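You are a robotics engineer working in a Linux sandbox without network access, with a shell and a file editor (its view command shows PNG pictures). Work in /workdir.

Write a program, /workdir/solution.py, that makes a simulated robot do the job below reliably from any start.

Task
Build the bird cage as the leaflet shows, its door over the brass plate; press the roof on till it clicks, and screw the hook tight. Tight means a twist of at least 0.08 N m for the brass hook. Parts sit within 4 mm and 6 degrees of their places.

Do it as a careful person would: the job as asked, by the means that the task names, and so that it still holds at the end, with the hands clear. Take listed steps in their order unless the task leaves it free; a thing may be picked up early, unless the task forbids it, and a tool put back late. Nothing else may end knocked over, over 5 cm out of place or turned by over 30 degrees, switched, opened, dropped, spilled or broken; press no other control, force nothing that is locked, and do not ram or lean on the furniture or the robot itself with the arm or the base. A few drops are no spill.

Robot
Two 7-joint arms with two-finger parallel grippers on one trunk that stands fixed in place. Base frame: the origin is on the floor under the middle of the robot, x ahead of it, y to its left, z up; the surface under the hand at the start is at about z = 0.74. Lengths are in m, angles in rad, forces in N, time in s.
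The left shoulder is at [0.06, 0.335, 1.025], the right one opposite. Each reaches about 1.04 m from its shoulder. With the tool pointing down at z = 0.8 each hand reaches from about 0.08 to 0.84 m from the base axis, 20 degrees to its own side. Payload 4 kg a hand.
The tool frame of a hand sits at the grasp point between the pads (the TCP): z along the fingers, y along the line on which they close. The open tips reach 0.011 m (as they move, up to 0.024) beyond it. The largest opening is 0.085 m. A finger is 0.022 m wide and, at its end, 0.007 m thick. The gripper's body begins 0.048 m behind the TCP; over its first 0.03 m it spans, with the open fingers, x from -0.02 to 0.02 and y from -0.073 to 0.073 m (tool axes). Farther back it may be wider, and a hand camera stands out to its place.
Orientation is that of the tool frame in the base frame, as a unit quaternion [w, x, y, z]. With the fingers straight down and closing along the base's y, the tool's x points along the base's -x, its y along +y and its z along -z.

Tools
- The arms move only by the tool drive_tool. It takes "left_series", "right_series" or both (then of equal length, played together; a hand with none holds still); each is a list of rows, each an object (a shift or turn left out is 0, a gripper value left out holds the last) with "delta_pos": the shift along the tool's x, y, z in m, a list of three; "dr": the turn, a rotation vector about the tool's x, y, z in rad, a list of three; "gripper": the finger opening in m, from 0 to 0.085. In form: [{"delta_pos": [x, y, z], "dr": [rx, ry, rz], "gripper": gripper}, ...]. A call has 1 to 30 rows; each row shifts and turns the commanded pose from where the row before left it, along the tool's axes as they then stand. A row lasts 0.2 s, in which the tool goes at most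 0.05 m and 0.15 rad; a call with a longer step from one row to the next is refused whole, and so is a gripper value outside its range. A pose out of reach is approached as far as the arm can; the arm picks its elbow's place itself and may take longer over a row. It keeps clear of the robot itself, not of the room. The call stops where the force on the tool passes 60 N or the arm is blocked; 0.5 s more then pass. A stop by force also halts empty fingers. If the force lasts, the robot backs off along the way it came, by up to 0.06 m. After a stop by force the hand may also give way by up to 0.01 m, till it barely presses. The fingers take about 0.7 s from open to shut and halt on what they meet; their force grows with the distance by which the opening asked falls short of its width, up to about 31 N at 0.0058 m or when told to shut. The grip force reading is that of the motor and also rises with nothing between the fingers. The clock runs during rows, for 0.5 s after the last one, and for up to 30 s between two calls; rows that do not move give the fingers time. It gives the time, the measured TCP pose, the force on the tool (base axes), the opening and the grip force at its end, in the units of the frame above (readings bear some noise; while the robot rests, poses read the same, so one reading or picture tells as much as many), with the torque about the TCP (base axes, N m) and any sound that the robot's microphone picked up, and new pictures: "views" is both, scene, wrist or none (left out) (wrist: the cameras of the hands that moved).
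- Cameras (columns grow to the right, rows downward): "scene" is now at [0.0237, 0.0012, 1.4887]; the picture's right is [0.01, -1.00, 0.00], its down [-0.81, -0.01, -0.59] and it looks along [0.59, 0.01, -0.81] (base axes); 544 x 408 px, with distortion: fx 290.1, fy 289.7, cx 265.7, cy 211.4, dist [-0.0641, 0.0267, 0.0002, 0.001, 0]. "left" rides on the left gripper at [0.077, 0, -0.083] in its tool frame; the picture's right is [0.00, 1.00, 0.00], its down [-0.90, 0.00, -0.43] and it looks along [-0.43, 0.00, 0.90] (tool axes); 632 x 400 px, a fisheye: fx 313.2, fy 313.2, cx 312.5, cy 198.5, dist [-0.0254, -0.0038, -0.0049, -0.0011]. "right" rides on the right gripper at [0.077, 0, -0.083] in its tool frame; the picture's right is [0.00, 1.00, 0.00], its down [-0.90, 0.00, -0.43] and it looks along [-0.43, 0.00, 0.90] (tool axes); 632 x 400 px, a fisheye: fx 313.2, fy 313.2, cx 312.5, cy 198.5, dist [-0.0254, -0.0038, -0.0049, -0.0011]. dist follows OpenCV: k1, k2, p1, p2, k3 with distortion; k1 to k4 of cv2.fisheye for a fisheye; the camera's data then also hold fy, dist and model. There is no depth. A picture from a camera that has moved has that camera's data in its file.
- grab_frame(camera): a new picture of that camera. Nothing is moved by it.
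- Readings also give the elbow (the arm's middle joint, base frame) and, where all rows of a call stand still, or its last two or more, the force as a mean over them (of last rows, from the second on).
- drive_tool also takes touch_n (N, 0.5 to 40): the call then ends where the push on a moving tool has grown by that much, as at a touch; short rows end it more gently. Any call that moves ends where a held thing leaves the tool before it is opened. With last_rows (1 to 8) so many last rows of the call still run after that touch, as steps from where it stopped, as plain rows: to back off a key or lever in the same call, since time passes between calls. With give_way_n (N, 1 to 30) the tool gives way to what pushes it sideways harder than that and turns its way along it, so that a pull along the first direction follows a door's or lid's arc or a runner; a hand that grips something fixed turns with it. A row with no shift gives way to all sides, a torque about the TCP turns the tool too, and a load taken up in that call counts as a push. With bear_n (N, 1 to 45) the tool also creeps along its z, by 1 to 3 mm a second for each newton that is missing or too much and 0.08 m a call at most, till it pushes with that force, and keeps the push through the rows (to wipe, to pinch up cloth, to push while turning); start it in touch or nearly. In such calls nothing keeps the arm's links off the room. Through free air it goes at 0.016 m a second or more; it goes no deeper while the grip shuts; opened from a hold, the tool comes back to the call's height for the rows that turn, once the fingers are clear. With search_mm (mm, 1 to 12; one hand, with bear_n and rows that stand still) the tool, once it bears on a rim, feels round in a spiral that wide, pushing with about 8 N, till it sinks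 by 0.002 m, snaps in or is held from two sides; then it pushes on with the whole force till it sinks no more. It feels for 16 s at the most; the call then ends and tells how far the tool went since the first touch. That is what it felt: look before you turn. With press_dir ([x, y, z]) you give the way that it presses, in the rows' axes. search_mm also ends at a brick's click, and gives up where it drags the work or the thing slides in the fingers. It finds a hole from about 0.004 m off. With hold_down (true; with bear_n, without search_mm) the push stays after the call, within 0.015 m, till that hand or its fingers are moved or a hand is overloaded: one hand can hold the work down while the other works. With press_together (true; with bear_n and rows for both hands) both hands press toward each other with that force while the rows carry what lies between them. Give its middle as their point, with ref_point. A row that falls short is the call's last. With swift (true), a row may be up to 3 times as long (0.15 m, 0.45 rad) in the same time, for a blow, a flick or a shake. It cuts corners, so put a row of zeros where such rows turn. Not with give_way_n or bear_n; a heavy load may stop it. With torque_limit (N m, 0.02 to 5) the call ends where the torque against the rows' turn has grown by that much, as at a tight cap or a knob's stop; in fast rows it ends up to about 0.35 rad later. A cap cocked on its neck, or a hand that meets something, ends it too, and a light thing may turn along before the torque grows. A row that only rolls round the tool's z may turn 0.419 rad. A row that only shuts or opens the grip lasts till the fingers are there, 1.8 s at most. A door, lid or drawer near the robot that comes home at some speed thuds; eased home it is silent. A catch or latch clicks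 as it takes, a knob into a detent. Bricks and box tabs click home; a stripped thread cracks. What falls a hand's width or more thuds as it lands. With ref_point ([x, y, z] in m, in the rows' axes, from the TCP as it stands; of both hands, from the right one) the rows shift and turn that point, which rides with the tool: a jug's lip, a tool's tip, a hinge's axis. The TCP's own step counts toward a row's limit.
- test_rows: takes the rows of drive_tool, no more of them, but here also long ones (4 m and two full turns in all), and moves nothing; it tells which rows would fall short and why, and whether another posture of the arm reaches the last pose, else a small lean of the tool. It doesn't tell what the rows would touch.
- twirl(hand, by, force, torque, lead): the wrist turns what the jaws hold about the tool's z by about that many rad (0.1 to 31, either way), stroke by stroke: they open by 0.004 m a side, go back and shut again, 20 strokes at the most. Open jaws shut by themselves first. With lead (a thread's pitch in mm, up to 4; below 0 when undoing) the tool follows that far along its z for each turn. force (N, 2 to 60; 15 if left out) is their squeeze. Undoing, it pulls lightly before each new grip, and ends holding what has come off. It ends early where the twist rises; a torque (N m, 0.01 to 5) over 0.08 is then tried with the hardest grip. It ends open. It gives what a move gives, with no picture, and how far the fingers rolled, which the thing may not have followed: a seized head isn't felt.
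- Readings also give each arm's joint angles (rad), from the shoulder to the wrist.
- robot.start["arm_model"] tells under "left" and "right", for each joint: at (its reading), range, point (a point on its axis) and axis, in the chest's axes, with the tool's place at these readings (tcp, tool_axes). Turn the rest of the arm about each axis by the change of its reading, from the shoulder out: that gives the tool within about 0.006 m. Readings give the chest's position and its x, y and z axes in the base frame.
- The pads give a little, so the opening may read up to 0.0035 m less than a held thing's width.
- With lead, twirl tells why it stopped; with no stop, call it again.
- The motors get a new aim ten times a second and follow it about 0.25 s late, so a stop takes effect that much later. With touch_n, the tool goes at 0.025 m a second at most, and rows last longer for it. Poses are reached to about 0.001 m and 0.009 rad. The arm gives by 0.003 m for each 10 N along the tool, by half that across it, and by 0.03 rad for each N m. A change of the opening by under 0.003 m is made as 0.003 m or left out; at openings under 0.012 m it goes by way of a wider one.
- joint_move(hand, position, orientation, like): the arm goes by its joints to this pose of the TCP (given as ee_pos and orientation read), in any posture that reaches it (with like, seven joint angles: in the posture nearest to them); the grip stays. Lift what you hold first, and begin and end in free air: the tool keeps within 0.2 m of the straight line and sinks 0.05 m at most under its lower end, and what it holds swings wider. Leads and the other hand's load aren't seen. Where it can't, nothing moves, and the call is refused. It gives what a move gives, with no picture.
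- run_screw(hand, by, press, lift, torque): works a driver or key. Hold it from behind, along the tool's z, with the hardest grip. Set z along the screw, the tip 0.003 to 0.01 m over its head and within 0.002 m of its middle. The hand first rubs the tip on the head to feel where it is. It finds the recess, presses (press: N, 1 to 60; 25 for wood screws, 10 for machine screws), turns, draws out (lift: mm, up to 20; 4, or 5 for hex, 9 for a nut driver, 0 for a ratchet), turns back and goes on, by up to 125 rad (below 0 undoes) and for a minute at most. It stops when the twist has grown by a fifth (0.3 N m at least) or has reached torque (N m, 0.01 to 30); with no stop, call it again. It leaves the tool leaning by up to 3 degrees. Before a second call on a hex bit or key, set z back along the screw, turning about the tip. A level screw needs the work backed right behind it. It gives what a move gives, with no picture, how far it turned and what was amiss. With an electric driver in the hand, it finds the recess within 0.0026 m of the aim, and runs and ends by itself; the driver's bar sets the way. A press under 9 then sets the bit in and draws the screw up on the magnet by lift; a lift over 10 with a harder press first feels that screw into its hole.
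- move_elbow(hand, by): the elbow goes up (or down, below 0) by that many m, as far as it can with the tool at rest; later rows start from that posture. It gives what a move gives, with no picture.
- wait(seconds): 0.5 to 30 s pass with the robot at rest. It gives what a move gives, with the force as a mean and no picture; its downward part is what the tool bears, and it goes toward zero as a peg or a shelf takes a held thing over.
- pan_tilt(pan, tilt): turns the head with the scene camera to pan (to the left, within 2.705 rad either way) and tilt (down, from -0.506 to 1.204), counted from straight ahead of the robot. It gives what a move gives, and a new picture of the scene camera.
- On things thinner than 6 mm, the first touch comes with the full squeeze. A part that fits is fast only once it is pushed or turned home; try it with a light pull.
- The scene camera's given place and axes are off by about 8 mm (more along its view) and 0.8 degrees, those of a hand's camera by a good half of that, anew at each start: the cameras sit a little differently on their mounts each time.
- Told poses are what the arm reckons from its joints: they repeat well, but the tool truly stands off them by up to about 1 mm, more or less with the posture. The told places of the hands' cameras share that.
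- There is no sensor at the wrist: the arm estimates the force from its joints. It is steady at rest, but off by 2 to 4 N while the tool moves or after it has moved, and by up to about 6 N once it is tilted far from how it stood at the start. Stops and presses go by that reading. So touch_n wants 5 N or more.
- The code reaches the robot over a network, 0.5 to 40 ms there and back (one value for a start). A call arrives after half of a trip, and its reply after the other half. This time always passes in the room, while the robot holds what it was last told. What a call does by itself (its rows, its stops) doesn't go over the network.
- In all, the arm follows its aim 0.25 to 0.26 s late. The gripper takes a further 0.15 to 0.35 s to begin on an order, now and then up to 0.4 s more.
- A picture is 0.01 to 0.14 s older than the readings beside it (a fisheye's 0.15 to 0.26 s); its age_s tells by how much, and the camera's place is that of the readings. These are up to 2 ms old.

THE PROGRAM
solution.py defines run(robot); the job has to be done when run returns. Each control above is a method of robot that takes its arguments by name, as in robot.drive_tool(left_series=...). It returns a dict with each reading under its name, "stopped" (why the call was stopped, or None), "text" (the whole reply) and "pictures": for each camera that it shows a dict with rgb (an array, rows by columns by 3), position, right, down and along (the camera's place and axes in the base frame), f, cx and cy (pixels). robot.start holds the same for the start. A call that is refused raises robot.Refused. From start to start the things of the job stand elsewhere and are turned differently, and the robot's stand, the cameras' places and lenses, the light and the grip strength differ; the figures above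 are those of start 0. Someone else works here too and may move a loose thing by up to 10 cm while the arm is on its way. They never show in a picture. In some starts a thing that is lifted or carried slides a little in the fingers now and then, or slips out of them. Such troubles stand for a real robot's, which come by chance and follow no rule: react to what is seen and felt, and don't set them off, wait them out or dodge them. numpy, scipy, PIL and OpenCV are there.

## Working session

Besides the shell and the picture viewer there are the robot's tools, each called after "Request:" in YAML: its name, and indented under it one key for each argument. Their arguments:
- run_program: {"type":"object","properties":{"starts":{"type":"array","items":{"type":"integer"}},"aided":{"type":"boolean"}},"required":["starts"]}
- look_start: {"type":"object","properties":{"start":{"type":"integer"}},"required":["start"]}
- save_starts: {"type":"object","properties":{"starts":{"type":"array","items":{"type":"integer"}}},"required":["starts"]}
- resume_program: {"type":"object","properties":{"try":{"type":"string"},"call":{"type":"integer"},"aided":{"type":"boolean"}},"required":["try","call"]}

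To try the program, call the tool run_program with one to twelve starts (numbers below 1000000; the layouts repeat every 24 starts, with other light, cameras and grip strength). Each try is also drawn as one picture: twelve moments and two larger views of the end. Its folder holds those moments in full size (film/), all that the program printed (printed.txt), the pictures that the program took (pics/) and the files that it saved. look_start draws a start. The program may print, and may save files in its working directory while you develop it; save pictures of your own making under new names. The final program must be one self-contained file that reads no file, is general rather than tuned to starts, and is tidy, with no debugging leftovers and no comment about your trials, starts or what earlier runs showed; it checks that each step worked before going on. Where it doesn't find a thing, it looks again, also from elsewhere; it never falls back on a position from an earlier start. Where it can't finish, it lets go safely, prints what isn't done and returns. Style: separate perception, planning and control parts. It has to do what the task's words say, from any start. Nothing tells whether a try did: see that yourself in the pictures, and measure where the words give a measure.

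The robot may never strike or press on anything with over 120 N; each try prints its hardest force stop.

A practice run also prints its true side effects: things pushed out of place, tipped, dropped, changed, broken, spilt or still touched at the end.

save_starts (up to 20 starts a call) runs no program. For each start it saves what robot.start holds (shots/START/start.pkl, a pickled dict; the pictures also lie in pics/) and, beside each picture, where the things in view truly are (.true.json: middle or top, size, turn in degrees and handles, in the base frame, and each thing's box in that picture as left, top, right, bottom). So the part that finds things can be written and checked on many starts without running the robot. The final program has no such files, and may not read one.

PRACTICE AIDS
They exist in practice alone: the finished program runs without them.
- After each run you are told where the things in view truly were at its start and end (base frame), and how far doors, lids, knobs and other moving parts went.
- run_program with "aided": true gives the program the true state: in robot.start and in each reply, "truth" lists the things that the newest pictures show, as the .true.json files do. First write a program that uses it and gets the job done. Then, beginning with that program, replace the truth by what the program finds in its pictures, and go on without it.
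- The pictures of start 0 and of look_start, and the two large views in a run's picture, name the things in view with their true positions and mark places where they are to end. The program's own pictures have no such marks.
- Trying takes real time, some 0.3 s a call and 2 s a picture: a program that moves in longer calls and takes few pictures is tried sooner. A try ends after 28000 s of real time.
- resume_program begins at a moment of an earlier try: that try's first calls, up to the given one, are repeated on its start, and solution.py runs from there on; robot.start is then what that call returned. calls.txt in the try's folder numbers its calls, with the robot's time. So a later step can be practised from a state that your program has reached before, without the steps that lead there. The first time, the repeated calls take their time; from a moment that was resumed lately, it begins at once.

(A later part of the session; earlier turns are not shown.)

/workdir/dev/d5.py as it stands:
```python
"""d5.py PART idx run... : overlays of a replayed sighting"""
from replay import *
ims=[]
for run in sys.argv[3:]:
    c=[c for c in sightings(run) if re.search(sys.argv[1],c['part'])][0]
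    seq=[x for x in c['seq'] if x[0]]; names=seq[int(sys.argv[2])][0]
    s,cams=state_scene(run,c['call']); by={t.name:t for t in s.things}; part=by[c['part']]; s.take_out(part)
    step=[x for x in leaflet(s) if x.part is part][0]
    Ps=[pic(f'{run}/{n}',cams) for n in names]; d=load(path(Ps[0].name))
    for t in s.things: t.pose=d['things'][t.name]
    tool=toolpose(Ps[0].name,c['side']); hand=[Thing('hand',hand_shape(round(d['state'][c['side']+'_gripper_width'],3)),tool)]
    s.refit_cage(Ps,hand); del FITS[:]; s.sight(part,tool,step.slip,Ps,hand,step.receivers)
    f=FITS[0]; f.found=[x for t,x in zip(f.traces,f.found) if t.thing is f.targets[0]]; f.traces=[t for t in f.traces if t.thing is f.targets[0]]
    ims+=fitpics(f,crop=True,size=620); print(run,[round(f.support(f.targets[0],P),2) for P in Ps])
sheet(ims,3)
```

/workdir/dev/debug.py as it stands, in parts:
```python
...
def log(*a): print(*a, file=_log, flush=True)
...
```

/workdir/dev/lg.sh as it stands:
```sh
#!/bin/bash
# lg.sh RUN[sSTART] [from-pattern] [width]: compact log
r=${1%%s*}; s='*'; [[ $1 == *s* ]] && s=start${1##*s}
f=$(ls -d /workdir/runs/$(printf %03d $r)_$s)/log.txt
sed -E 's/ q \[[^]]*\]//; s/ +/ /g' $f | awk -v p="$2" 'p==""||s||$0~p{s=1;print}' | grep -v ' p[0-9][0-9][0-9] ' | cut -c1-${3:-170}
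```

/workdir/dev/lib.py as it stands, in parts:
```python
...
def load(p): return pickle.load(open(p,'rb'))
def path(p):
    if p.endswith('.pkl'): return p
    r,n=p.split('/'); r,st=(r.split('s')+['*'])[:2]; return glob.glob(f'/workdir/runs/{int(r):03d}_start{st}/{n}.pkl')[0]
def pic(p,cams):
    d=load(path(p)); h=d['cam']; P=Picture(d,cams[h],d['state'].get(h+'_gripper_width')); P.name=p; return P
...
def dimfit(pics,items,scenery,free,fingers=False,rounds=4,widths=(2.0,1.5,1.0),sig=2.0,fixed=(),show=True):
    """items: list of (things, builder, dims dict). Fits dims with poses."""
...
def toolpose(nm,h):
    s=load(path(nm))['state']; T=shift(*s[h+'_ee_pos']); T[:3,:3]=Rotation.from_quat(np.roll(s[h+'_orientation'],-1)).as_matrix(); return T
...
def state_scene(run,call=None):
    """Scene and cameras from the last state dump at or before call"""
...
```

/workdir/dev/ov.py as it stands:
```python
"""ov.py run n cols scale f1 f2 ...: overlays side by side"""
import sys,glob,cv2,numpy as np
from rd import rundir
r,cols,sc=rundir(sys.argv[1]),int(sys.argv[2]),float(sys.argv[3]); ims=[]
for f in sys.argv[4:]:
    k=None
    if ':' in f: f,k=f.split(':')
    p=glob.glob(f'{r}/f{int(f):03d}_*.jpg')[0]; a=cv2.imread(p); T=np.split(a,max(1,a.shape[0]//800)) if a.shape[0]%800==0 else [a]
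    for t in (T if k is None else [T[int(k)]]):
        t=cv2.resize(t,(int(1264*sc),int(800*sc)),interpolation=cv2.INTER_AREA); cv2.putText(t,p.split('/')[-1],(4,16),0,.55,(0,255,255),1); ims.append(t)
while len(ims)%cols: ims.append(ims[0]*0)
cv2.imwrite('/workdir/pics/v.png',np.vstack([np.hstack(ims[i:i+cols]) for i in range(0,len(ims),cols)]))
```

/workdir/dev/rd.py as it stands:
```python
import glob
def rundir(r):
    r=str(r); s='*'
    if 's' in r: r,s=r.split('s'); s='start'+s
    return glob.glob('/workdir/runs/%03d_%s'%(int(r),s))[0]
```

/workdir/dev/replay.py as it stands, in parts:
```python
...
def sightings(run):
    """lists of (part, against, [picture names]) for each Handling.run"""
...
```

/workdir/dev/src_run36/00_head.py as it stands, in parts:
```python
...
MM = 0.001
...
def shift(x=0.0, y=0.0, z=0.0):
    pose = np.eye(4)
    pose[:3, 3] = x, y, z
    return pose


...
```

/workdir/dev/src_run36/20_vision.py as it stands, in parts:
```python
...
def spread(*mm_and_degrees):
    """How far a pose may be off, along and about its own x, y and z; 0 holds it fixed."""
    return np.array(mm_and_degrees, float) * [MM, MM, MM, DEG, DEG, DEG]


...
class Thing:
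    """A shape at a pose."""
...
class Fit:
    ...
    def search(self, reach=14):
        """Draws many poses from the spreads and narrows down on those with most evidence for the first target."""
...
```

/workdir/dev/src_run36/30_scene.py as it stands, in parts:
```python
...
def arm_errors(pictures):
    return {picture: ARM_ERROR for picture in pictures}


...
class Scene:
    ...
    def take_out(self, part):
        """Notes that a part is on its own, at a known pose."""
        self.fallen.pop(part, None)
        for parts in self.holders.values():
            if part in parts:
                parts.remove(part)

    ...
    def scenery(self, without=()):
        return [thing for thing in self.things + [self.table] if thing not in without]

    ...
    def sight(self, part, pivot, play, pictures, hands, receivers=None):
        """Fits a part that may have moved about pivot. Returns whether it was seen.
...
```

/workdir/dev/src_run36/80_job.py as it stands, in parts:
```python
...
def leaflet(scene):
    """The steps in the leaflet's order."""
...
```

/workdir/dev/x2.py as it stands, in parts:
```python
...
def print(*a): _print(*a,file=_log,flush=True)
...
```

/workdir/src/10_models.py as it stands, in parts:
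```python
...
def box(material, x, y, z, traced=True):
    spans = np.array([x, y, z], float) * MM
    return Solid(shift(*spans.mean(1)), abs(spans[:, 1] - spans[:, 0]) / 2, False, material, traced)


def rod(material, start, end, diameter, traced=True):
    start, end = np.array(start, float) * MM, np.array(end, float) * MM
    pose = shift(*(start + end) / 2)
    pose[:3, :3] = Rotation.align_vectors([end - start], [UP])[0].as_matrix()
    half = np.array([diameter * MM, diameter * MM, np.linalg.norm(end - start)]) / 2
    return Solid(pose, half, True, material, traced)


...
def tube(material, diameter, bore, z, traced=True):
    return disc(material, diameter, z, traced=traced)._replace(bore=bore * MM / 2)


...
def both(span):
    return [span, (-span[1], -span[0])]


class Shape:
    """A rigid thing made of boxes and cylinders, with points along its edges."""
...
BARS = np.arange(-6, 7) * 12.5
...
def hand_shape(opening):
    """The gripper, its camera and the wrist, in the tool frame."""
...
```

View /workdir/pics/v.png

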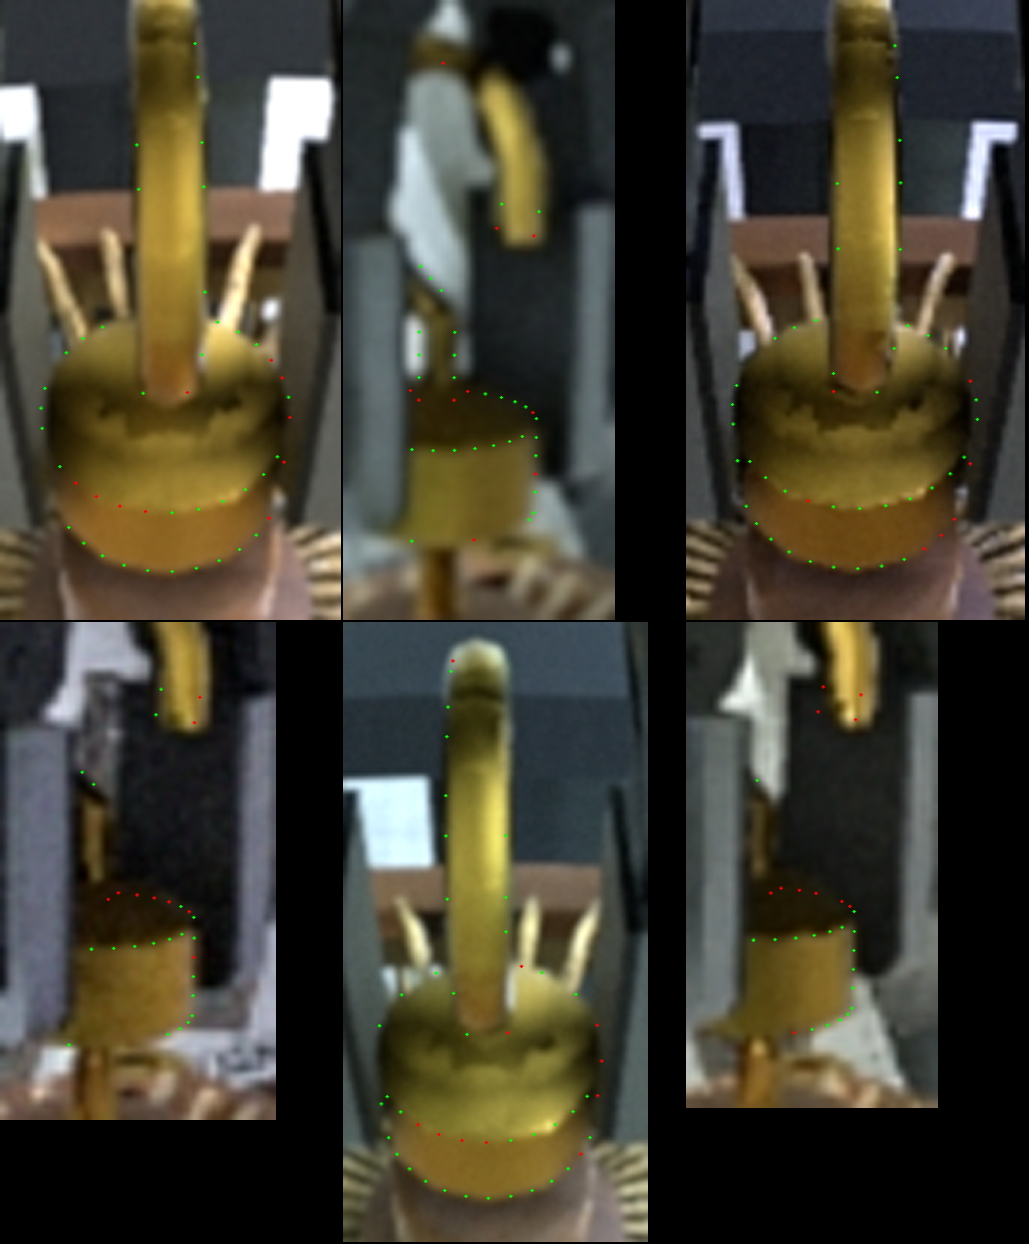

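```bash
cd /workdir; cat > dev/stats.py <<'E'
import sys,re,glob,collections,numpy as np
np.set_printoptions(suppress=True,precision=1,linewidth=200)
F=collections.defaultdict(list); C=collections.defaultdict(list)
for r in sys.argv[1:]:
  for d in sorted(glob.glob('/workdir/runs/%03d_*'%int(r)),key=lambda s:int(s.split('start')[1])):
    part=None
    for l in open(d+'/log.txt'):
        m=re.match(r'== run ([a-z ]+?) (left|right) cost',l)
        if m: part=m[1]; F[part].append(0)
        if 'LOWERED False' in l: F[part][-1]+=1
        m=re.search(r'CHECK ([a-z ]+) \[(.*?)\]',l)
        if m: C[m[1]].append([float(x) for x in m[2].split()])
        if l.startswith('TROUBLE'): print(d[-11:],l.strip())
for p in F:
    a=np.array(C[p] or [[0]*6]); print('%-19s'%p,''.join(map(str,F[p])).ljust(16),'mean',a.mean(0),'sd',a.std(0),'max %.1f'%np.linalg.norm(a[:,:3],axis=1).max())
E
python3 dev/stats.py 36; dev/lg.sh 36s25 '== check back' 220 | head -8;  dev/lg.sh 36s25 '== insert back' 220 | grep -E "HOLD|LOWERED|CHECK|BRING|==" | head -20
```

```text
036_start24 TROUBLE the robot refused joint_move: it found no way there; nothing moved #320
036_start24 TROUBLE the sliding door is 8 mm and 6 degrees off its place #610
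036_start25 TROUBLE the back grille is 4 mm and 1 degrees off its place #288
036_start26 TROUBLE the floor pan has shifted too far in the fingers #68
036_start27 TROUBLE the sliding door is 8 mm and 1 degrees off its place #599
036_start27 TROUBLE the sliding door is not where it was #624
036_start27 TROUBLE the sliding door is not where it was #648
036_start27 TROUBLE the sliding door is not where it was #673
036_start27 TROUBLE the sliding door is not where it was #695
036_start27 TROUBLE the sliding door is not where it was #719
036_start27 TROUBLE too many tries #719
036_start30 TROUBLE the floor pan slipped out of the fingers #52
floor pan           00000000001000   mean [ 0.4  0.2 -2.   0.6  0.2  0. ] sd [0.7 0.6 0.4 0.7 0.3 0.1] max 3.1
first side grille   000000000000     mean [ 0.2  0.  -1.6  0.1  0.   0. ] sd [0.4 0.3 0.2 0.1 0.2 0.2] max 1.9
second side grille  010000000000     mean [-0.1 -0.6 -1.1 -0.3 -0.1 -0. ] sd [0.3 0.4 0.3 0.1 0.1 0.1] max 1.8
back grille         0001110000000    mean [ 0.2 -0.8 -0.4 -0.2  0.  -0.1] sd [0.4 1.2 1.1 0.3 0.2 0.3] max 3.8
first seed cup      000000000000     mean [ 0.3  0.1 -1.6  0.4  0.1  0.1] sd [0.5 0.6 0.8 0.3 0.4 0.4] max 4.0
second seed cup     000000000000     mean [-0.1 -0.  -1.2  0.2 -0.2  0. ] sd [0.5 0.9 0.9 0.2 0.4 0.2] max 3.4
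perch               000000000000     mean [-0.3 -0.1 -1.5 -0.  -0.  -0. ] sd [0.8 0.3 0.3 0.1 0.1 0.1] max 2.3
front grille        000000000000     mean [-0.1 -0.1 -1.6  0.1 -0.1 -0.1] sd [0.5 0.3 0.2 0.1 0.1 0.1] max 2.0
sliding door        700030000000000000 mean [ 0.  -1.7 -0.4 -0.5  0.  -0.4] sd [0.3 1.4 0.3 1.2 0.2 0.4] max 3.5
roof                00000000030      mean [ 0.6 -0.5  0.9 -0.  -0.  -0. ] sd [0.5 0.4 0.4 0.1 0.1 0.1] max 2.0
hook                00000000000      mean [-0.3 -0.4  1.3 -0.4 -0.2  0. ] sd [0.5 0.5 0.5 0.4 0.3 0. ] max 2.1
== check back grille 
 FIT cage frame:0.72/0.61 | cage frame [-2.2 -0.7 0. 0. 0. 0.5] n 298
 FIT back grille:0.64/0.62 cage frame:0.82/0.71 | back grille [-1. -3.2 3.2 -1.1 -0.1 -0.7] cage frame [0. 0. 0. 0. 0. 0.] n 683
 FIT back grille:0.66/0.63 cage frame:0.82/0.66 | back grille [-1.2 -3.2 4. -1.2 -0.2 -0.6] cage frame [0. 0. 0. 0. 0. 0.] n 681
 FIT back grille:0.65/0.63 cage frame:0.79/0.73 | back grille [-1.1 -3.4 10.2 -1.2 -0. -0.7] cage frame [0. 0. 0. 0. 0. 0.] n 685
 FIT back grille:0.12/0.59 cage frame:0.83/0.66 | back grille [-2. -7.9 7.2 1.9 0.8 -1.8] cage frame [0. 0. 0. 0. 0. 0.] n 670
TROUBLE the back grille is 4 mm and 1 degrees off its place #288
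== find_again
== insert back grille 
 HOLD [-1.4 -1.2 -2. 0. 0.2 0. ] 2.6s
 BRING [-0.71 0.11 10.23 0.17 0.22 -0.02]
 HOLD [-2.2 -1.2 -2.2 -0.1 0.2 -0.4] 2.6s
 BRING [-0.04 0.75 -0.07 0.27 0.18 0.06]
 LOWERED True [ 0.44 -0.11 -0.67 0.09 0.15 0.06]
== check back grille 
== find_again
== run back grille right cost 4.4 
== lift back grille 
== carry_over back grille 
 HOLD [-0.3 1.9 -2.4 -0.2 1.4 -0.3] 0.8s
 HOLD [-2.5 0.5 1.4 0.5 0.1 0.2] 2.6s
 BRING [-0.04 4.39 -4.96 0.81 1.32 -0.05]
 HOLD [-2.9 0.8 2.1 0.3 0.1 0.4] 2.6s
 BRING [-0.04 -0.79 -0.44 -0.15 0.22 -0.27]
== insert back grille 
 HOLD [-2. 0.7 1.7 0.2 -0. 0.4] 2.6s
 BRING [ 0.7 -0.47 11.39 -0.21 -0.19 0.06]
 HOLD [-2.4 0.8 1.7 0.3 0.1 0.2] 7.0s
```

```bash
cd /workdir; grep -h "CHECK back" runs/036_*/log.txt runs/035_*/log.txt| cut -c1-90; grep -h "CHECK first seed\|CHECK second seed" runs/036_*/log.txt | cut -c1-70 | awk '{printf "%s%s", $0, (NR%2?"":"\n")}'; grep -n "check back" runs/036_start25/log.txt; dev/lg.sh 36s25 '== insert back' 220 | grep -v FIT | head -24
```

```text
     CHECK back grille [ 0.74 -0.62 -0.8  -0.01  0.39 -0.48] (0.7107 -0.0191 0.7692 y89.52
     CHECK back grille [-0.12 -0.71 -1.25 -0.11  0.07  0.17] (0.7126 -0.0214 0.7687 y90.10
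     CHECK back grille [ 0.19 -3.16  2.16 -0.77 -0.46 -0.47] (0.7124 -0.0184 0.7722 y90.17
     CHECK back grille [ 0.5  -0.28 -1.07  0.05  0.08  0.03] (0.7099 -0.0201 0.7689 y89.93
     CHECK back grille [ 0.58 -0.71 -1.06 -0.14  0.12  0.17] (0.7111 -0.0192 0.7689 y90.34
     CHECK back grille [ 0.28  0.3  -1.07  0.1   0.07 -0.17] (0.7094 -0.0192 0.7689 y89.83
     CHECK back grille [ 0.59 -0.24 -0.06 -0.05 -0.14  0.05] (0.7107 -0.0196 0.7699 y89.98
     CHECK back grille [-0.15 -0.52 -0.36 -0.24  0.22  0.2 ] (0.7105 -0.0206 0.7696 y90.02
     CHECK back grille [-0.42  0.58 -0.87 -0.01 -0.01  0.11] (0.7102 -0.0211 0.7691 y89.91
     CHECK back grille [ 0.35 -0.81 -1.09 -0.12 -0.07  0.03] (0.7115 -0.0193 0.7689 y90.06
     CHECK back grille [-0.49 -0.22 -0.77 -0.05  0.08 -0.03] (0.7096 -0.0208 0.7692 y89.89
     CHECK back grille [ 0.49 -3.48  1.53 -0.76 -0.08 -0.96] (0.7118 -0.0190 0.7715 y89.82
     CHECK back grille [ 0.34  0.01 -0.96  0.06  0.06 -0.19] (0.6961 0.0040 0.7690 y96.67 
     CHECK back grille [-0.82 -2.42  2.56 -0.59 -0.25 -0.46] (0.7112 -0.0194 0.7726 y90.13
     CHECK back grille [ 1.28 -0.52  0.64 -0.12 -0.24  0.15] (0.7113 -0.0181 0.7706 y90.14
     CHECK first seed cup [-0.39  0.11 -0.63  0.13  0.3  -0.2 ] (0.685     CHECK second seed cup [ 1.26 -1.31  0.03 -0.13 -0.45 -0.31] (0.68
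     CHECK first seed cup [-0.02 -0.63 -0.82  0.29 -0.05  0.19] (0.686     CHECK second seed cup [-0.02  0.25 -0.43  0.34  0.13  0.21] (0.68
     CHECK first seed cup [ 1.39 -0.48 -3.72  0.66 -0.6   1.37] (0.683     CHECK second seed cup [-0.66  1.38 -2.52  0.67 -0.05  0.24] (0.68
     CHECK first seed cup [ 0.08 -0.77 -1.25  0.72 -0.38  0.1 ] (0.683     CHECK second seed cup [ 0.28  0.13 -0.27 -0.18 -0.59  0.02] (0.68
     CHECK first seed cup [ 0.62  0.62 -1.76  0.2   0.14 -0.22] (0.685     CHECK second seed cup [-0.4   0.8  -1.22  0.08  0.25  0.1 ] (0.68
     CHECK first seed cup [-0.07  1.13 -0.79 -0.12  0.02 -0.02] (0.683     CHECK second seed cup [ 0.42 -2.38 -1.21  0.25 -0.54 -0.11] (0.68
     CHECK first seed cup [ 0.09  0.35 -1.85  0.56  0.56  0.  ] (0.685     CHECK second seed cup [-0.54  0.02 -1.19  0.47 -0.12  0.21] (0.68
     CHECK first seed cup [ 0.02 -0.25 -1.63  0.2   0.48 -0.12] (0.684     CHECK second seed cup [-0.08 -0.09 -1.15  0.2  -0.15 -0.14] (0.68
     CHECK first seed cup [ 0.51  0.96 -1.64 -0.    0.11  0.03] (0.684     CHECK second seed cup [-0.09  0.06 -1.61  0.2   0.09 -0.19] (0.68
     CHECK first seed cup [ 0.12  0.27 -1.18  0.69  0.56  0.02] (0.685     CHECK second seed cup [-0.65  0.09 -0.61  0.23 -0.09  0.  ] (0.68
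     CHECK first seed cup [-0.13 -0.17 -1.36  0.82  0.19  0.09] (0.684     CHECK second seed cup [-0.06 -0.1  -1.48  0.31  0.65  0.03] (0.68
     CHECK first seed cup [ 1.    0.09 -2.6   0.16 -0.67 -0.1 ] (0.686     CHECK second seed cup [-0.31  0.65 -3.32  0.28 -0.94  0.15] (0.68
397:== check back grille 
398:  #286 p070 left check back grille
399:  #288 p071 right check back grille
516:== check back grille 
517:  #368 p091 right check back grille
518:  #370 p092 left check back grille
== insert back grille 
 #266 r drive 8 [0.6524, -0.1475, 1.006] F [2.5, 1.1, 1.6] [0.27, 0.2, 0.04] w 0.0851 ey -0.34 t 557.1
 #269 r drive 8 [0.5754, -0.0564, 1.0054] F [0.3, 2.0, -1.2] [0.26, -0.3, -0.16] w 0.0851 ey -0.09 t 560.7
 HOLD [-1.4 -1.2 -2. 0. 0.2 0. ] 2.6s
 BRING [-0.71 0.11 10.23 0.17 0.22 -0.02]
 #270 l drive 5 {'touch_n': 9} [0.7096, -0.0003, 1.0692] F [2.8, 2.7, -1.7] [-0.49, 0.21, -0.51] w 0.0059 ey 0.38 t 564.8
 #275 r drive 8 [0.6521, -0.1468, 1.006] F [0.8, 0.4, 0.0] [0.47, 0.02, 0.02] w 0.0851 ey -0.34 t 569.6
 #278 r drive 8 [0.5752, -0.057, 1.006] F [0.9, 1.6, -0.1] [0.34, -0.06, -0.17] w 0.0851 ey -0.09 t 573.2
 HOLD [-2.2 -1.2 -2.2 -0.1 0.2 -0.4] 2.6s
 BRING [-0.04 0.75 -0.07 0.27 0.18 0.06]
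 #279 l drive 4 {'touch_n': 9} [0.7093, -0.0009, 1.0702] F [1.9, 3.0, -0.5] [-0.43, 0.05, -0.44] w 0.0059 ey 0.39 t 577.1
 #280 l drive 9 {'touch_n': 6} [0.7097, -0.0009, 1.057] F [0.1, 1.9, -0.6] [-0.35, -0.04, -0.2] w 0.0059 ey 0.39 t 579.5
 #281 l drive 28 {'touch_n': 10} [0.7095, -0.0013, 0.9216] F [1.0, 0.2, -0.6] [-0.09, 0.1, -0.33] w 0.0059 ey 0.43 t 585.6
 #282 l drive 6 {'touch_n': 6} [0.71, -0.0005, 0.9162] F [1.1, 1.4, 1.7] [-0.4, 0.28, -0.32] w 0.0059 ey 0.43 t 587.4
 LOWERED True [ 0.44 -0.11 -0.67 0.09 0.15 0.06]
 #283 l drive 1 [0.7098, -0.0016, 0.9141] F [1.0, 0.4, -0.9] [-0.21, 0.2, -0.33] w 0.0141 ey 0.43 t 588.8
 #284 l drive 4 [0.7092, 0.0292, 0.9405] F [0.6, -0.5, -1.8] [-0.19, 0.11, -0.32] w 0.0141 ey 0.45 t 590.1
== check back grille 
TROUBLE the back grille is 4 mm and 1 degrees off its place #288
== find_again
 #289 r drive 4 [0.5309, -0.0775, 1.0398] F [-0.1, 1.0, -0.4] [0.39, -0.11, -0.14] w 0.0851 ey -0.14 t 598.6
 #290 r joint 0 [0.3299, -0.38, 1.1403] F [0.7, -1.3, 0.3] [0.31, 0.03, 0.01] w 0.0851 ey -0.33 t 606.1
 #291 l drive 3 [0.7093, 0.0286, 1.0304] F [0.9, 1.3, -0.3] [-0.29, 0.08, -0.33] w 0.0141 ey 0.42 t 607.3
 #292 l joint 0 [0.3294, 0.3804, 1.1398] F [-0.1, -1.2, -2.0] [0.15, 0.1, -0.04] w 0.0141 ey 0.33 t 611.8
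```

```bash
cd /workdir/dev; ls ../runs/036_start25 | grep -E "^f.*p07[01]"; OMP_NUM_THREADS=1 python3 d5.py back -1 36s33 36s28;  cp ../pics/v.png ../pics/v2.png; N=$(ls ../runs/036_start25 | grep -E "^f.*p071" | sed -n 2p | cut -c2-4); python3 ov.py 36s25 2 0.75 $((10#$N))
```

```text
f103_p071.jpg
f104_p071.jpg
f105_p071.jpg
f106_p071.jpg
f107_p071.jpg
36s33 [np.float64(0.46), np.float64(0.79), np.float64(0.77)]
36s28 [np.float64(0.5), np.float64(0.78), np.float64(0.84)]
```

View /workdir/pics/v.png

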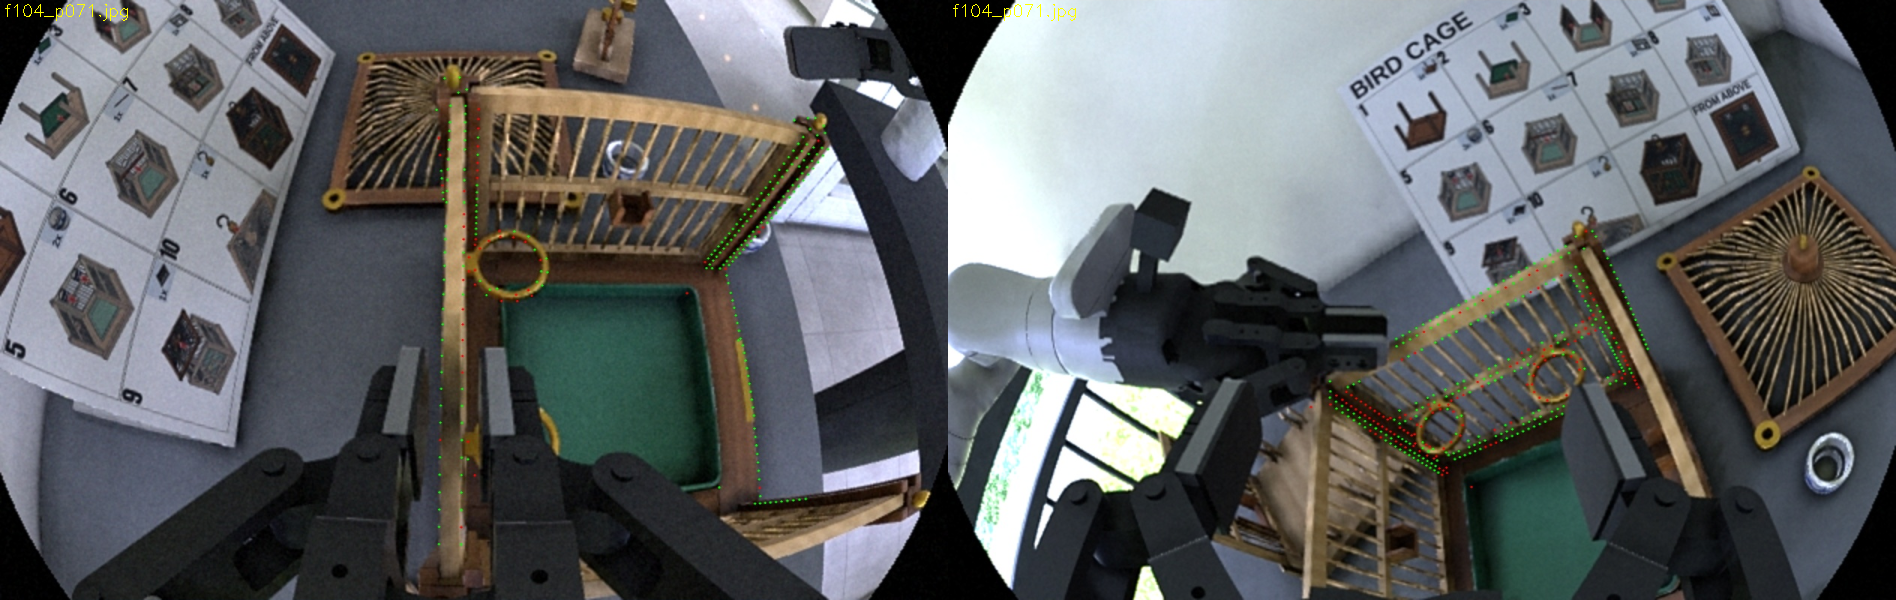

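View /workdir/pics/v2.png

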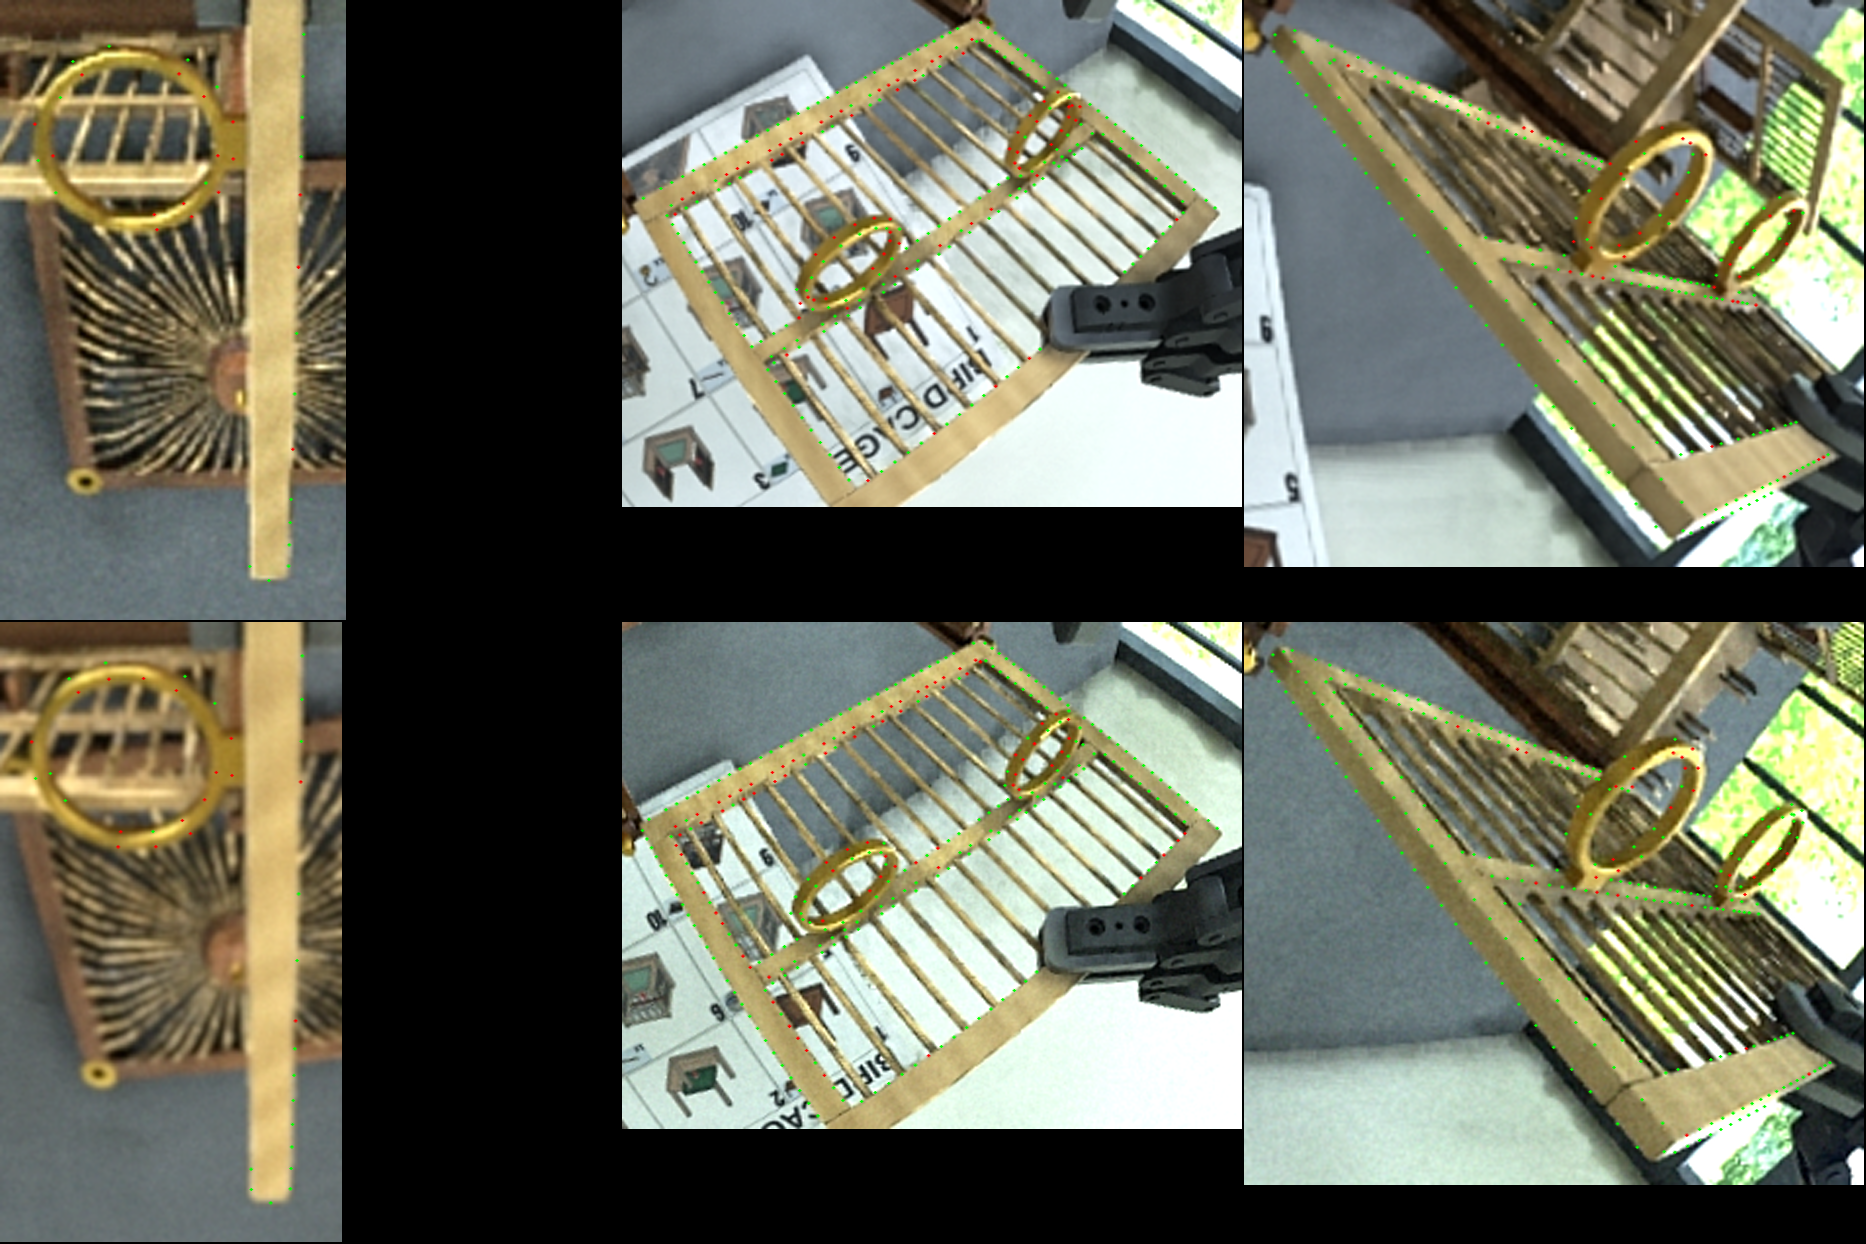

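```bash
cd /workdir/dev; cat > d6.py <<'E'
from replay import *
import inspect
def defaults(f): return {k:float(v.default) for k,v in inspect.signature(f).parameters.items()}
def gr(extras,w,t,t0,t1,m0,m1,b1,si,mt=None,opening=0):
    rails = [box("bamboo", (-w, w), (-t, t), (t0, t1)), box("bamboo", (-si, si), (-mt, mt), (m0, m1)), box("bamboo", (-si, si), (-t, t), (0, b1))]
    stiles = [box("bamboo", x, (-t, t), (0, t0)) for x in both((si, w))]
    bars = [rod("bamboo", (x, 0, 85 if abs(x) < opening else b1), (x, 0, t0), 3, traced=False) for x in BARS]
    return Shape(rails + stiles + bars + extras, spacing=3)
def back(w=90,t=3,t0=136.4,t1=148,m0=78,m1=84.7,b1=12,si=81,mt=3,rx=43.5,ry=24.5,r0=79.5,r1=83.5,ro=39,ri=32,tw=4.5):
    ex=[]
    for s in(-1,1):
        tb=tube('brass',ro,ri,(r0,r1)); ex+=[tb._replace(pose=shift(s*rx*MM,ry*MM)@tb.pose),box('brass',(s*rx-tw,s*rx+tw),(3,ry-ri/2-1),(r0,r1))]
    return gr(ex,w,t,t0,t1,m0,m1,b1,si,mt)
def side(w=90,t=3,t0=136.4,t1=148,m0=78,m1=84.7,b1=12,si=81,mt=3,co=11,ci=7.5,cy=17,c0=64,c1=68,c2=82):
    return gr([box("wood", (-co, co), (3, cy), (c0, c1))]+ [box("wood", x, (3, cy), (c1, c2)) for x in both((ci, co))],w,t,t0,t1,m0,m1,b1,si,mt)
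def held_fit(run,pat,builder,idx=-1,fixed=(),which=0):
    c=[c for c in sightings(run) if re.search(pat,c['part'])][which]
    seq=[x for x in c['seq'] if x[0]]; names=seq[idx][0]
    s,cams=state_scene(run,c['call']); by={t.name:t for t in s.things}; part=by[c['part']]; s.take_out(part)
    Ps=[pic(f'{run}/{n}',cams) for n in names]; d=load(path(Ps[0].name))
    for t in s.things: t.pose=d['things'][t.name]
    tool=toolpose(Ps[0].name,c['side']); hand=[Thing('hand',hand_shape(round(d['state'][c['side']+'_gripper_width'],3)),tool)]
    D=defaults(builder); part.shape=builder(**D); step=[x for x in leaflet(s) if x.part is part][0]
    s.sight(part,tool,step.slip,Ps,hand,step.receivers)
    dimfit(Ps,[([part],builder,D)],s.scenery()+hand,{part:spread(1,1,1,1,1,1),**arm_errors(Ps)},sig=1.5,fixed=fixed,show=True)
    return D
if __name__=='__main__':
    f={'back':back,'side':side}[sys.argv[1]]; R=[held_fit(f'36s{st}',sys.argv[1],f,fixed=('w',),which=st%2*(sys.argv[1]=='side')) for st in (24,26,28,29,30,31,32,33,34,35)]
    print({k:float(np.median([r[k] for r in R]).round(1)) for k in R[0]})
E
(OMP_NUM_THREADS=1 python3 d6.py back > /tmp/a.txt 2>&1 &  OMP_NUM_THREADS=1 python3 d6.py side > /tmp/b.txt 2>&1; wait); cat /tmp/a.txt /tmp/b.txt | sed -E 's/\(([0-9.]+)\)/(\1)/g; s/\(0\./(./g'
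```

```text
t=2.8(.1) t0=135.7(.3) t1=147.0(.4) m0=78.0(.3) m1=84.4(.3) b1=11.7(.2) si=80.2(.1) mt=3.0(.2) rx=43.0(.1) ry=25.2(.2) r0=80.1(.3) r1=84.2(.3) ro=37.2(.2) ri=30.9(.2) tw=4.9(.6)  rms 0.33
t=2.9(.1) t0=135.7(.3) t1=147.4(.4) m0=78.0(.3) m1=84.5(.2) b1=11.5(.2) si=80.2(.1) mt=3.1(.2) rx=42.8(.1) ry=25.2(.2) r0=80.0(.3) r1=84.3(.3) ro=37.2(.2) ri=30.9(.2) tw=5.2(.7)  rms 0.3
t=2.8(.1) t0=135.7(.3) t1=147.4(.3) m0=77.9(.3) m1=84.5(.2) b1=11.7(.2) si=80.3(.1) mt=2.9(.2) rx=43.0(.1) ry=25.2(.1) r0=80.0(.3) r1=84.3(.3) ro=36.9(.2) ri=30.8(.2) tw=5.1(.4)  rms 0.27
t=2.7(.1) t0=136.0(.3) t1=147.7(.4) m0=78.2(.3) m1=84.5(.3) b1=11.7(.2) si=80.3(.1) mt=3.0(.2) rx=42.8(.2) ry=25.5(.2) r0=80.6(.3) r1=84.4(.3) ro=37.4(.2) ri=30.7(.2) tw=4.9(.4)  rms 0.33
t=2.7(.1) t0=135.9(.3) t1=147.3(.4) m0=78.1(.3) m1=84.6(.2) b1=11.7(.2) si=80.3(.1) mt=2.8(.2) rx=42.9(.1) ry=25.1(.2) r0=80.3(.3) r1=84.4(.3) ro=37.3(.2) ri=30.8(.2) tw=4.8(.6)  rms 0.3
t=2.7(.1) t0=136.0(.3) t1=147.5(.4) m0=78.2(.3) m1=84.6(.2) b1=11.8(.2) si=80.3(.1) mt=3.0(.2) rx=42.8(.1) ry=25.1(.2) r0=80.4(.3) r1=84.4(.3) ro=37.3(.2) ri=30.7(.2) tw=5.0(.6)  rms 0.3
t=2.9(.1) t0=135.8(.3) t1=147.4(.4) m0=77.9(.3) m1=84.3(.3) b1=11.6(.2) si=80.3(.1) mt=3.0(.2) rx=42.8(.1) ry=25.3(.2) r0=80.2(.3) r1=84.3(.3) ro=37.2(.2) ri=30.9(.2) tw=4.7(.3)  rms 0.33
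t=2.8(.1) t0=136.2(.4) t1=147.8(.4) m0=78.1(.3) m1=84.7(.3) b1=11.7(.2) si=80.6(.2) mt=2.9(.2) rx=43.1(.1) ry=25.3(.2) r0=80.3(.3) r1=84.5(.3) ro=37.3(.2) ri=30.9(.2) tw=5.0(.4)  rms 0.28
t=2.9(.0) t0=135.8(.3) t1=146.3(.4) m0=77.9(.3) m1=84.5(.2) b1=11.5(.2) si=80.2(.1) mt=2.9(.2) rx=42.9(.1) ry=25.2(.1) r0=80.0(.3) r1=84.3(.3) ro=37.0(.2) ri=30.7(.2) tw=5.1(.5)  rms 0.29
t=2.8(.1) t0=135.9(.3) t1=146.2(.4) m0=78.1(.3) m1=84.5(.3) b1=11.7(.2) si=80.2(.1) mt=3.1(.2) rx=42.7(.2) ry=25.4(.2) r0=80.4(.3) r1=84.4(.3) ro=37.1(.2) ri=30.6(.2) tw=5.2(.5)  rms 0.34
{'w': 90.0, 't': 2.8, 't0': 135.8, 't1': 147.4, 'm0': 78.0, 'm1': 84.5, 'b1': 11.7, 'si': 80.3, 'mt': 3.0, 'rx': 42.9, 'ry': 25.2, 'r0': 80.2, 'r1': 84.3, 'ro': 37.2, 'ri': 30.8, 'tw': 5.0}
t=3.0(.1) t0=136.1(.3) t1=147.9(1.1) m0=78.3(.3) m1=84.8(.3) b1=11.8(.3) si=79.9(.2) mt=2.8(.3) co=11.0(1.5) ci=7.5(1.0) cy=17.1(1.5) c0=64.2(.4) c1=67.8(.9) c2=82.0(1.5)  rms 0.31
t=3.0(.1) t0=136.0(.3) t1=148.1(1.2) m0=78.0(.3) m1=84.6(.3) b1=11.6(.2) si=79.9(.2) mt=2.7(.3) co=10.8(1.4) ci=8.2(.8) cy=17.0(1.5) c0=64.3(.5) c1=66.9(.9) c2=82.0(1.5)  rms 0.31
t=3.0(.1) t0=136.0(.3) t1=148.6(1.3) m0=77.9(.3) m1=84.3(.3) b1=11.5(.2) si=80.4(.2) mt=2.7(.3) co=11.0(1.4) ci=8.3(.8) cy=17.0(1.4) c0=63.7(.5) c1=67.9(.8) c2=82.0(1.5)  rms 0.3
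t=3.0(.1) t0=136.0(.4) t1=148.9(.4) m0=78.1(.4) m1=84.3(.7) b1=11.3(.2) si=80.6(.3) mt=3.0(.5) co=10.1(.4) ci=6.4(.4) cy=16.8(.5) c0=66.1(.5) c1=69.4(.5) c2=82.5(.6)  rms 0.33
t=2.8(.1) t0=136.2(.3) t1=148.1(.3) m0=78.2(.3) m1=84.7(.3) b1=11.7(.2) si=80.4(.2) mt=2.8(.3) co=10.8(1.3) ci=7.8(1.1) cy=17.0(1.5) c0=64.1(.4) c1=67.8(1.0) c2=82.0(1.5)  rms 0.28
t=2.8(.1) t0=136.2(.5) t1=148.0(.4) m0=77.9(.3) m1=87.4(.4) b1=11.5(.2) si=80.8(.3) mt=2.6(.4) co=10.4(.4) ci=6.6(.3) cy=16.3(.4) c0=66.0(.4) c1=69.5(.5) c2=81.5(.7)  rms 0.28
t=3.0(.1) t0=136.4(.3) t1=148.0(.9) m0=78.2(.3) m1=84.6(.3) b1=11.5(.2) si=79.8(.2) mt=2.8(.3) co=11.0(1.5) ci=7.4(1.0) cy=17.1(1.5) c0=63.9(.5) c1=68.0(.9) c2=82.0(1.5)  rms 0.29
t=2.9(.0) t0=136.3(.4) t1=148.1(.4) m0=77.6(.3) m1=83.7(.3) b1=11.5(.2) si=80.7(.3) mt=1.8(.2) co=10.4(.4) ci=6.7(.3) cy=16.5(.4) c0=66.0(.4) c1=69.6(.4) c2=81.7(.6)  rms 0.34
t=3.0(.1) t0=136.1(.3) t1=148.4(1.2) m0=77.9(.3) m1=84.6(.3) b1=11.6(.2) si=79.9(.2) mt=2.7(.3) co=11.0(1.5) ci=7.6(1.3) cy=17.0(1.5) c0=64.5(.5) c1=68.2(1.3) c2=82.0(1.5)  rms 0.29
t=2.9(.1) t0=136.3(.4) t1=148.3(.4) m0=78.1(.3) m1=84.7(.5) b1=11.5(.2) si=80.4(.3) mt=2.6(.4) co=10.7(.4) ci=6.9(.4) cy=16.2(.5) c0=66.1(.4) c1=69.4(.5) c2=81.8(.7)  rms 0.29
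{'w': 90.0, 't': 3.0, 't0': 136.1, 't1': 148.1, 'm0': 78.1, 'm1': 84.6, 'b1': 11.5, 'si': 80.4, 'mt': 2.7, 'co': 10.8, 'ci': 7.5, 'cy': 17.0, 'c0': 64.4, 'c1': 68.1, 'c2': 82.0}
```

```bash
cd /workdir; cat >> dev/stats.py <<'E'
L=collections.defaultdict(list); N=collections.defaultdict(list)
for r in sys.argv[1:]:
  for d in glob.glob('/workdir/runs/%03d_*'%int(r)):
    for l in open(d+'/log.txt'):
        m=re.match(r'== run ([a-z ]+?) (left|right) cost',l)
        if m: part=m[1]
        m=re.search(r'LOWERED (\w+) \[(.*?)\]',l)
        if m: (L if m[1]=='True' else N)[part].append([float(x) for x in m[2].split()])
for p in L: a=np.array(L[p]); print('%-19s'%p,'lowered',np.median(a,0),'sd',a.std(0),'z',a[:,2].min(),a[:,2].max(),'| stuck at',np.array(N[p]).reshape(-1,6)[:,2])
E
python3 dev/stats.py 36 | tail -11; python3 - <<'E'
import json,glob
t=json.load(open(glob.glob('/workdir/shots/0/**/*scene.true.json',recursive=True)[0]))
for x in (t if isinstance(t,list) else t.get('things',t)): print({k:v for k,v in x.items() if k!='box'})
E
```

```text
floor pan           lowered [ 0.1  0.3 -0.  -0.1  0.   0.1] sd [0.2 0.3 1.2 0.1 0.2 0.1] z -1.98 2.36 | stuck at [8.7]
first side grille   lowered [ 0.5 -0.7 -0.4 -0.1 -0.1  0.1] sd [0.3 0.4 0.6 0.1 0.1 0.2] z -0.86 1.31 | stuck at []
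second side grille  lowered [-0.4  0.1 -0.4  0.   0.1  0. ] sd [0.4 0.5 0.3 0.2 0.1 0.1] z -0.98 -0.18 | stuck at [148.2]
back grille         lowered [-0.2 -0.5 -0.4 -0.1  0.1  0.1] sd [0.5 0.2 0.3 0.1 0.1 0.1] z -0.72 0.27 | stuck at [  5.7 148.6 147.8]
first seed cup      lowered [-0.3 -0.1 -1.   0.1  0.3  0. ] sd [0.9 0.7 0.7 0.2 0.2 0.4] z -2.41 0.45 | stuck at []
second seed cup     lowered [-0.2 -0.1  0.   0.   0.2  0. ] sd [0.7 0.9 1.  0.3 0.2 0.2] z -2.35 0.98 | stuck at []
perch               lowered [-0.1 -0.1 -1.3 -0.  -0.   0. ] sd [0.3 0.3 0.3 0.1 0.1 0.1] z -1.71 -0.76 | stuck at []
front grille        lowered [ 0.   0.2 -0.3 -0.  -0.   0. ] sd [0.4 0.4 0.2 0.1 0.1 0.1] z -0.96 -0.02 | stuck at []
sliding door        lowered [-0.2  0.1  0.2  0.1  0.  -0. ] sd [0.3 0.4 1.3 0.1 0.1 0.1] z -0.2 3.84 | stuck at [56.4 56.3 56.  56.  56.  56.3 55.1 54.5 56.5 56.1]
roof                lowered [-0.  -0.3  1.9 -0.1  0.2 -0.1] sd [0.5 0.3 0.5 0.1 0.1 0.1] z 1.22 2.91 | stuck at [ 6.2 10.8 11. ]
hook                lowered [-0.5  0.3  1.5  0.1 -0.5 -0.2] sd [0.7 1.1 0.2 0.4 0.4 0.6] z 1.14 2.03 | stuck at []
{'name': 'side grille', 'centre': [0.72, 0.22, 0.832], 'size': [0.18, 0.02, 0.148], 'yaw': -92.0, 'tilt': 0, 'foot_top_z': [0.758, 0.906]}
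{'name': 'side grille', 'centre': [0.775, 0.218, 0.832], 'size': [0.18, 0.02, 0.148], 'yaw': -92.0, 'tilt': 0, 'foot_top_z': [0.758, 0.906]}
{'name': 'back grille', 'centre': [0.844, 0.216, 0.832], 'size': [0.18, 0.047, 0.148], 'yaw': -92.0, 'tilt': 0, 'foot_top_z': [0.758, 0.906]}
{'name': 'front grille', 'centre': [0.659, 0.222, 0.832], 'size': [0.18, 0.016, 0.148], 'yaw': -92.0, 'tilt': 0, 'foot_top_z': [0.758, 0.906]}
{'name': 'sliding door', 'centre': [0.466, -0.299, 0.794], 'size': [0.058, 0.022, 0.072], 'yaw': -90.0, 'tilt': 1, 'foot_top_z': [0.758, 0.83]}
{'name': 'floor pan', 'centre': [0.557, 0.195, 0.751], 'size': [0.14, 0.14, 0.022], 'yaw': -89.0, 'tilt': 0, 'foot_top_z': [0.74, 0.762]}
{'name': 'wooden perch', 'centre': [0.511, 0.378, 0.772], 'size': [0.18, 0.012, 0.012], 'yaw': -86.0, 'tilt': 0, 'foot_top_z': [0.766, 0.778]}
{'name': 'seed cup', 'centre': [0.48, -0.171, 0.755], 'size': [0.037, 0.037, 0.031], 'yaw': -105.0, 'tilt': 0, 'foot_top_z': [0.74, 0.771]}
{'name': 'seed cup', 'centre': [0.55, -0.269, 0.755], 'size': [0.037, 0.037, 0.031], 'yaw': -101.0, 'tilt': 0, 'foot_top_z': [0.74, 0.771]}
{'name': 'cage roof', 'centre': [0.728, -0.295, 0.771], 'size': [0.216, 0.216, 0.063], 'yaw': -78.0, 'tilt': 0, 'foot_top_z': [0.74, 0.803]}
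{'name': 'brass hook', 'centre': [0.476, -0.369, 0.79], 'size': [0.038, 0.026, 0.063], 'yaw': 0.0, 'tilt': 0, 'foot_top_z': [0.758, 0.821]}
{'name': 'door holder', 'centre': [0.475, -0.324, 0.761], 'size': [0.13, 0.06, 0.042], 'yaw': -90.0, 'tilt': 0, 'foot_top_z': [0.74, 0.782]}
{'name': 'perch holder', 'centre': [0.511, 0.378, 0.757], 'size': [0.16, 0.044, 0.034], 'yaw': -86.0, 'tilt': 0, 'foot_top_z': [0.74, 0.774]}
{'name': 'cage frame', 'centre': [0.615, -0.02, 0.834], 'size': [0.216, 0.216, 0.189], 'yaw': -90.0, 'tilt': 0, 'foot_top_z': [0.74, 0.929]}
```

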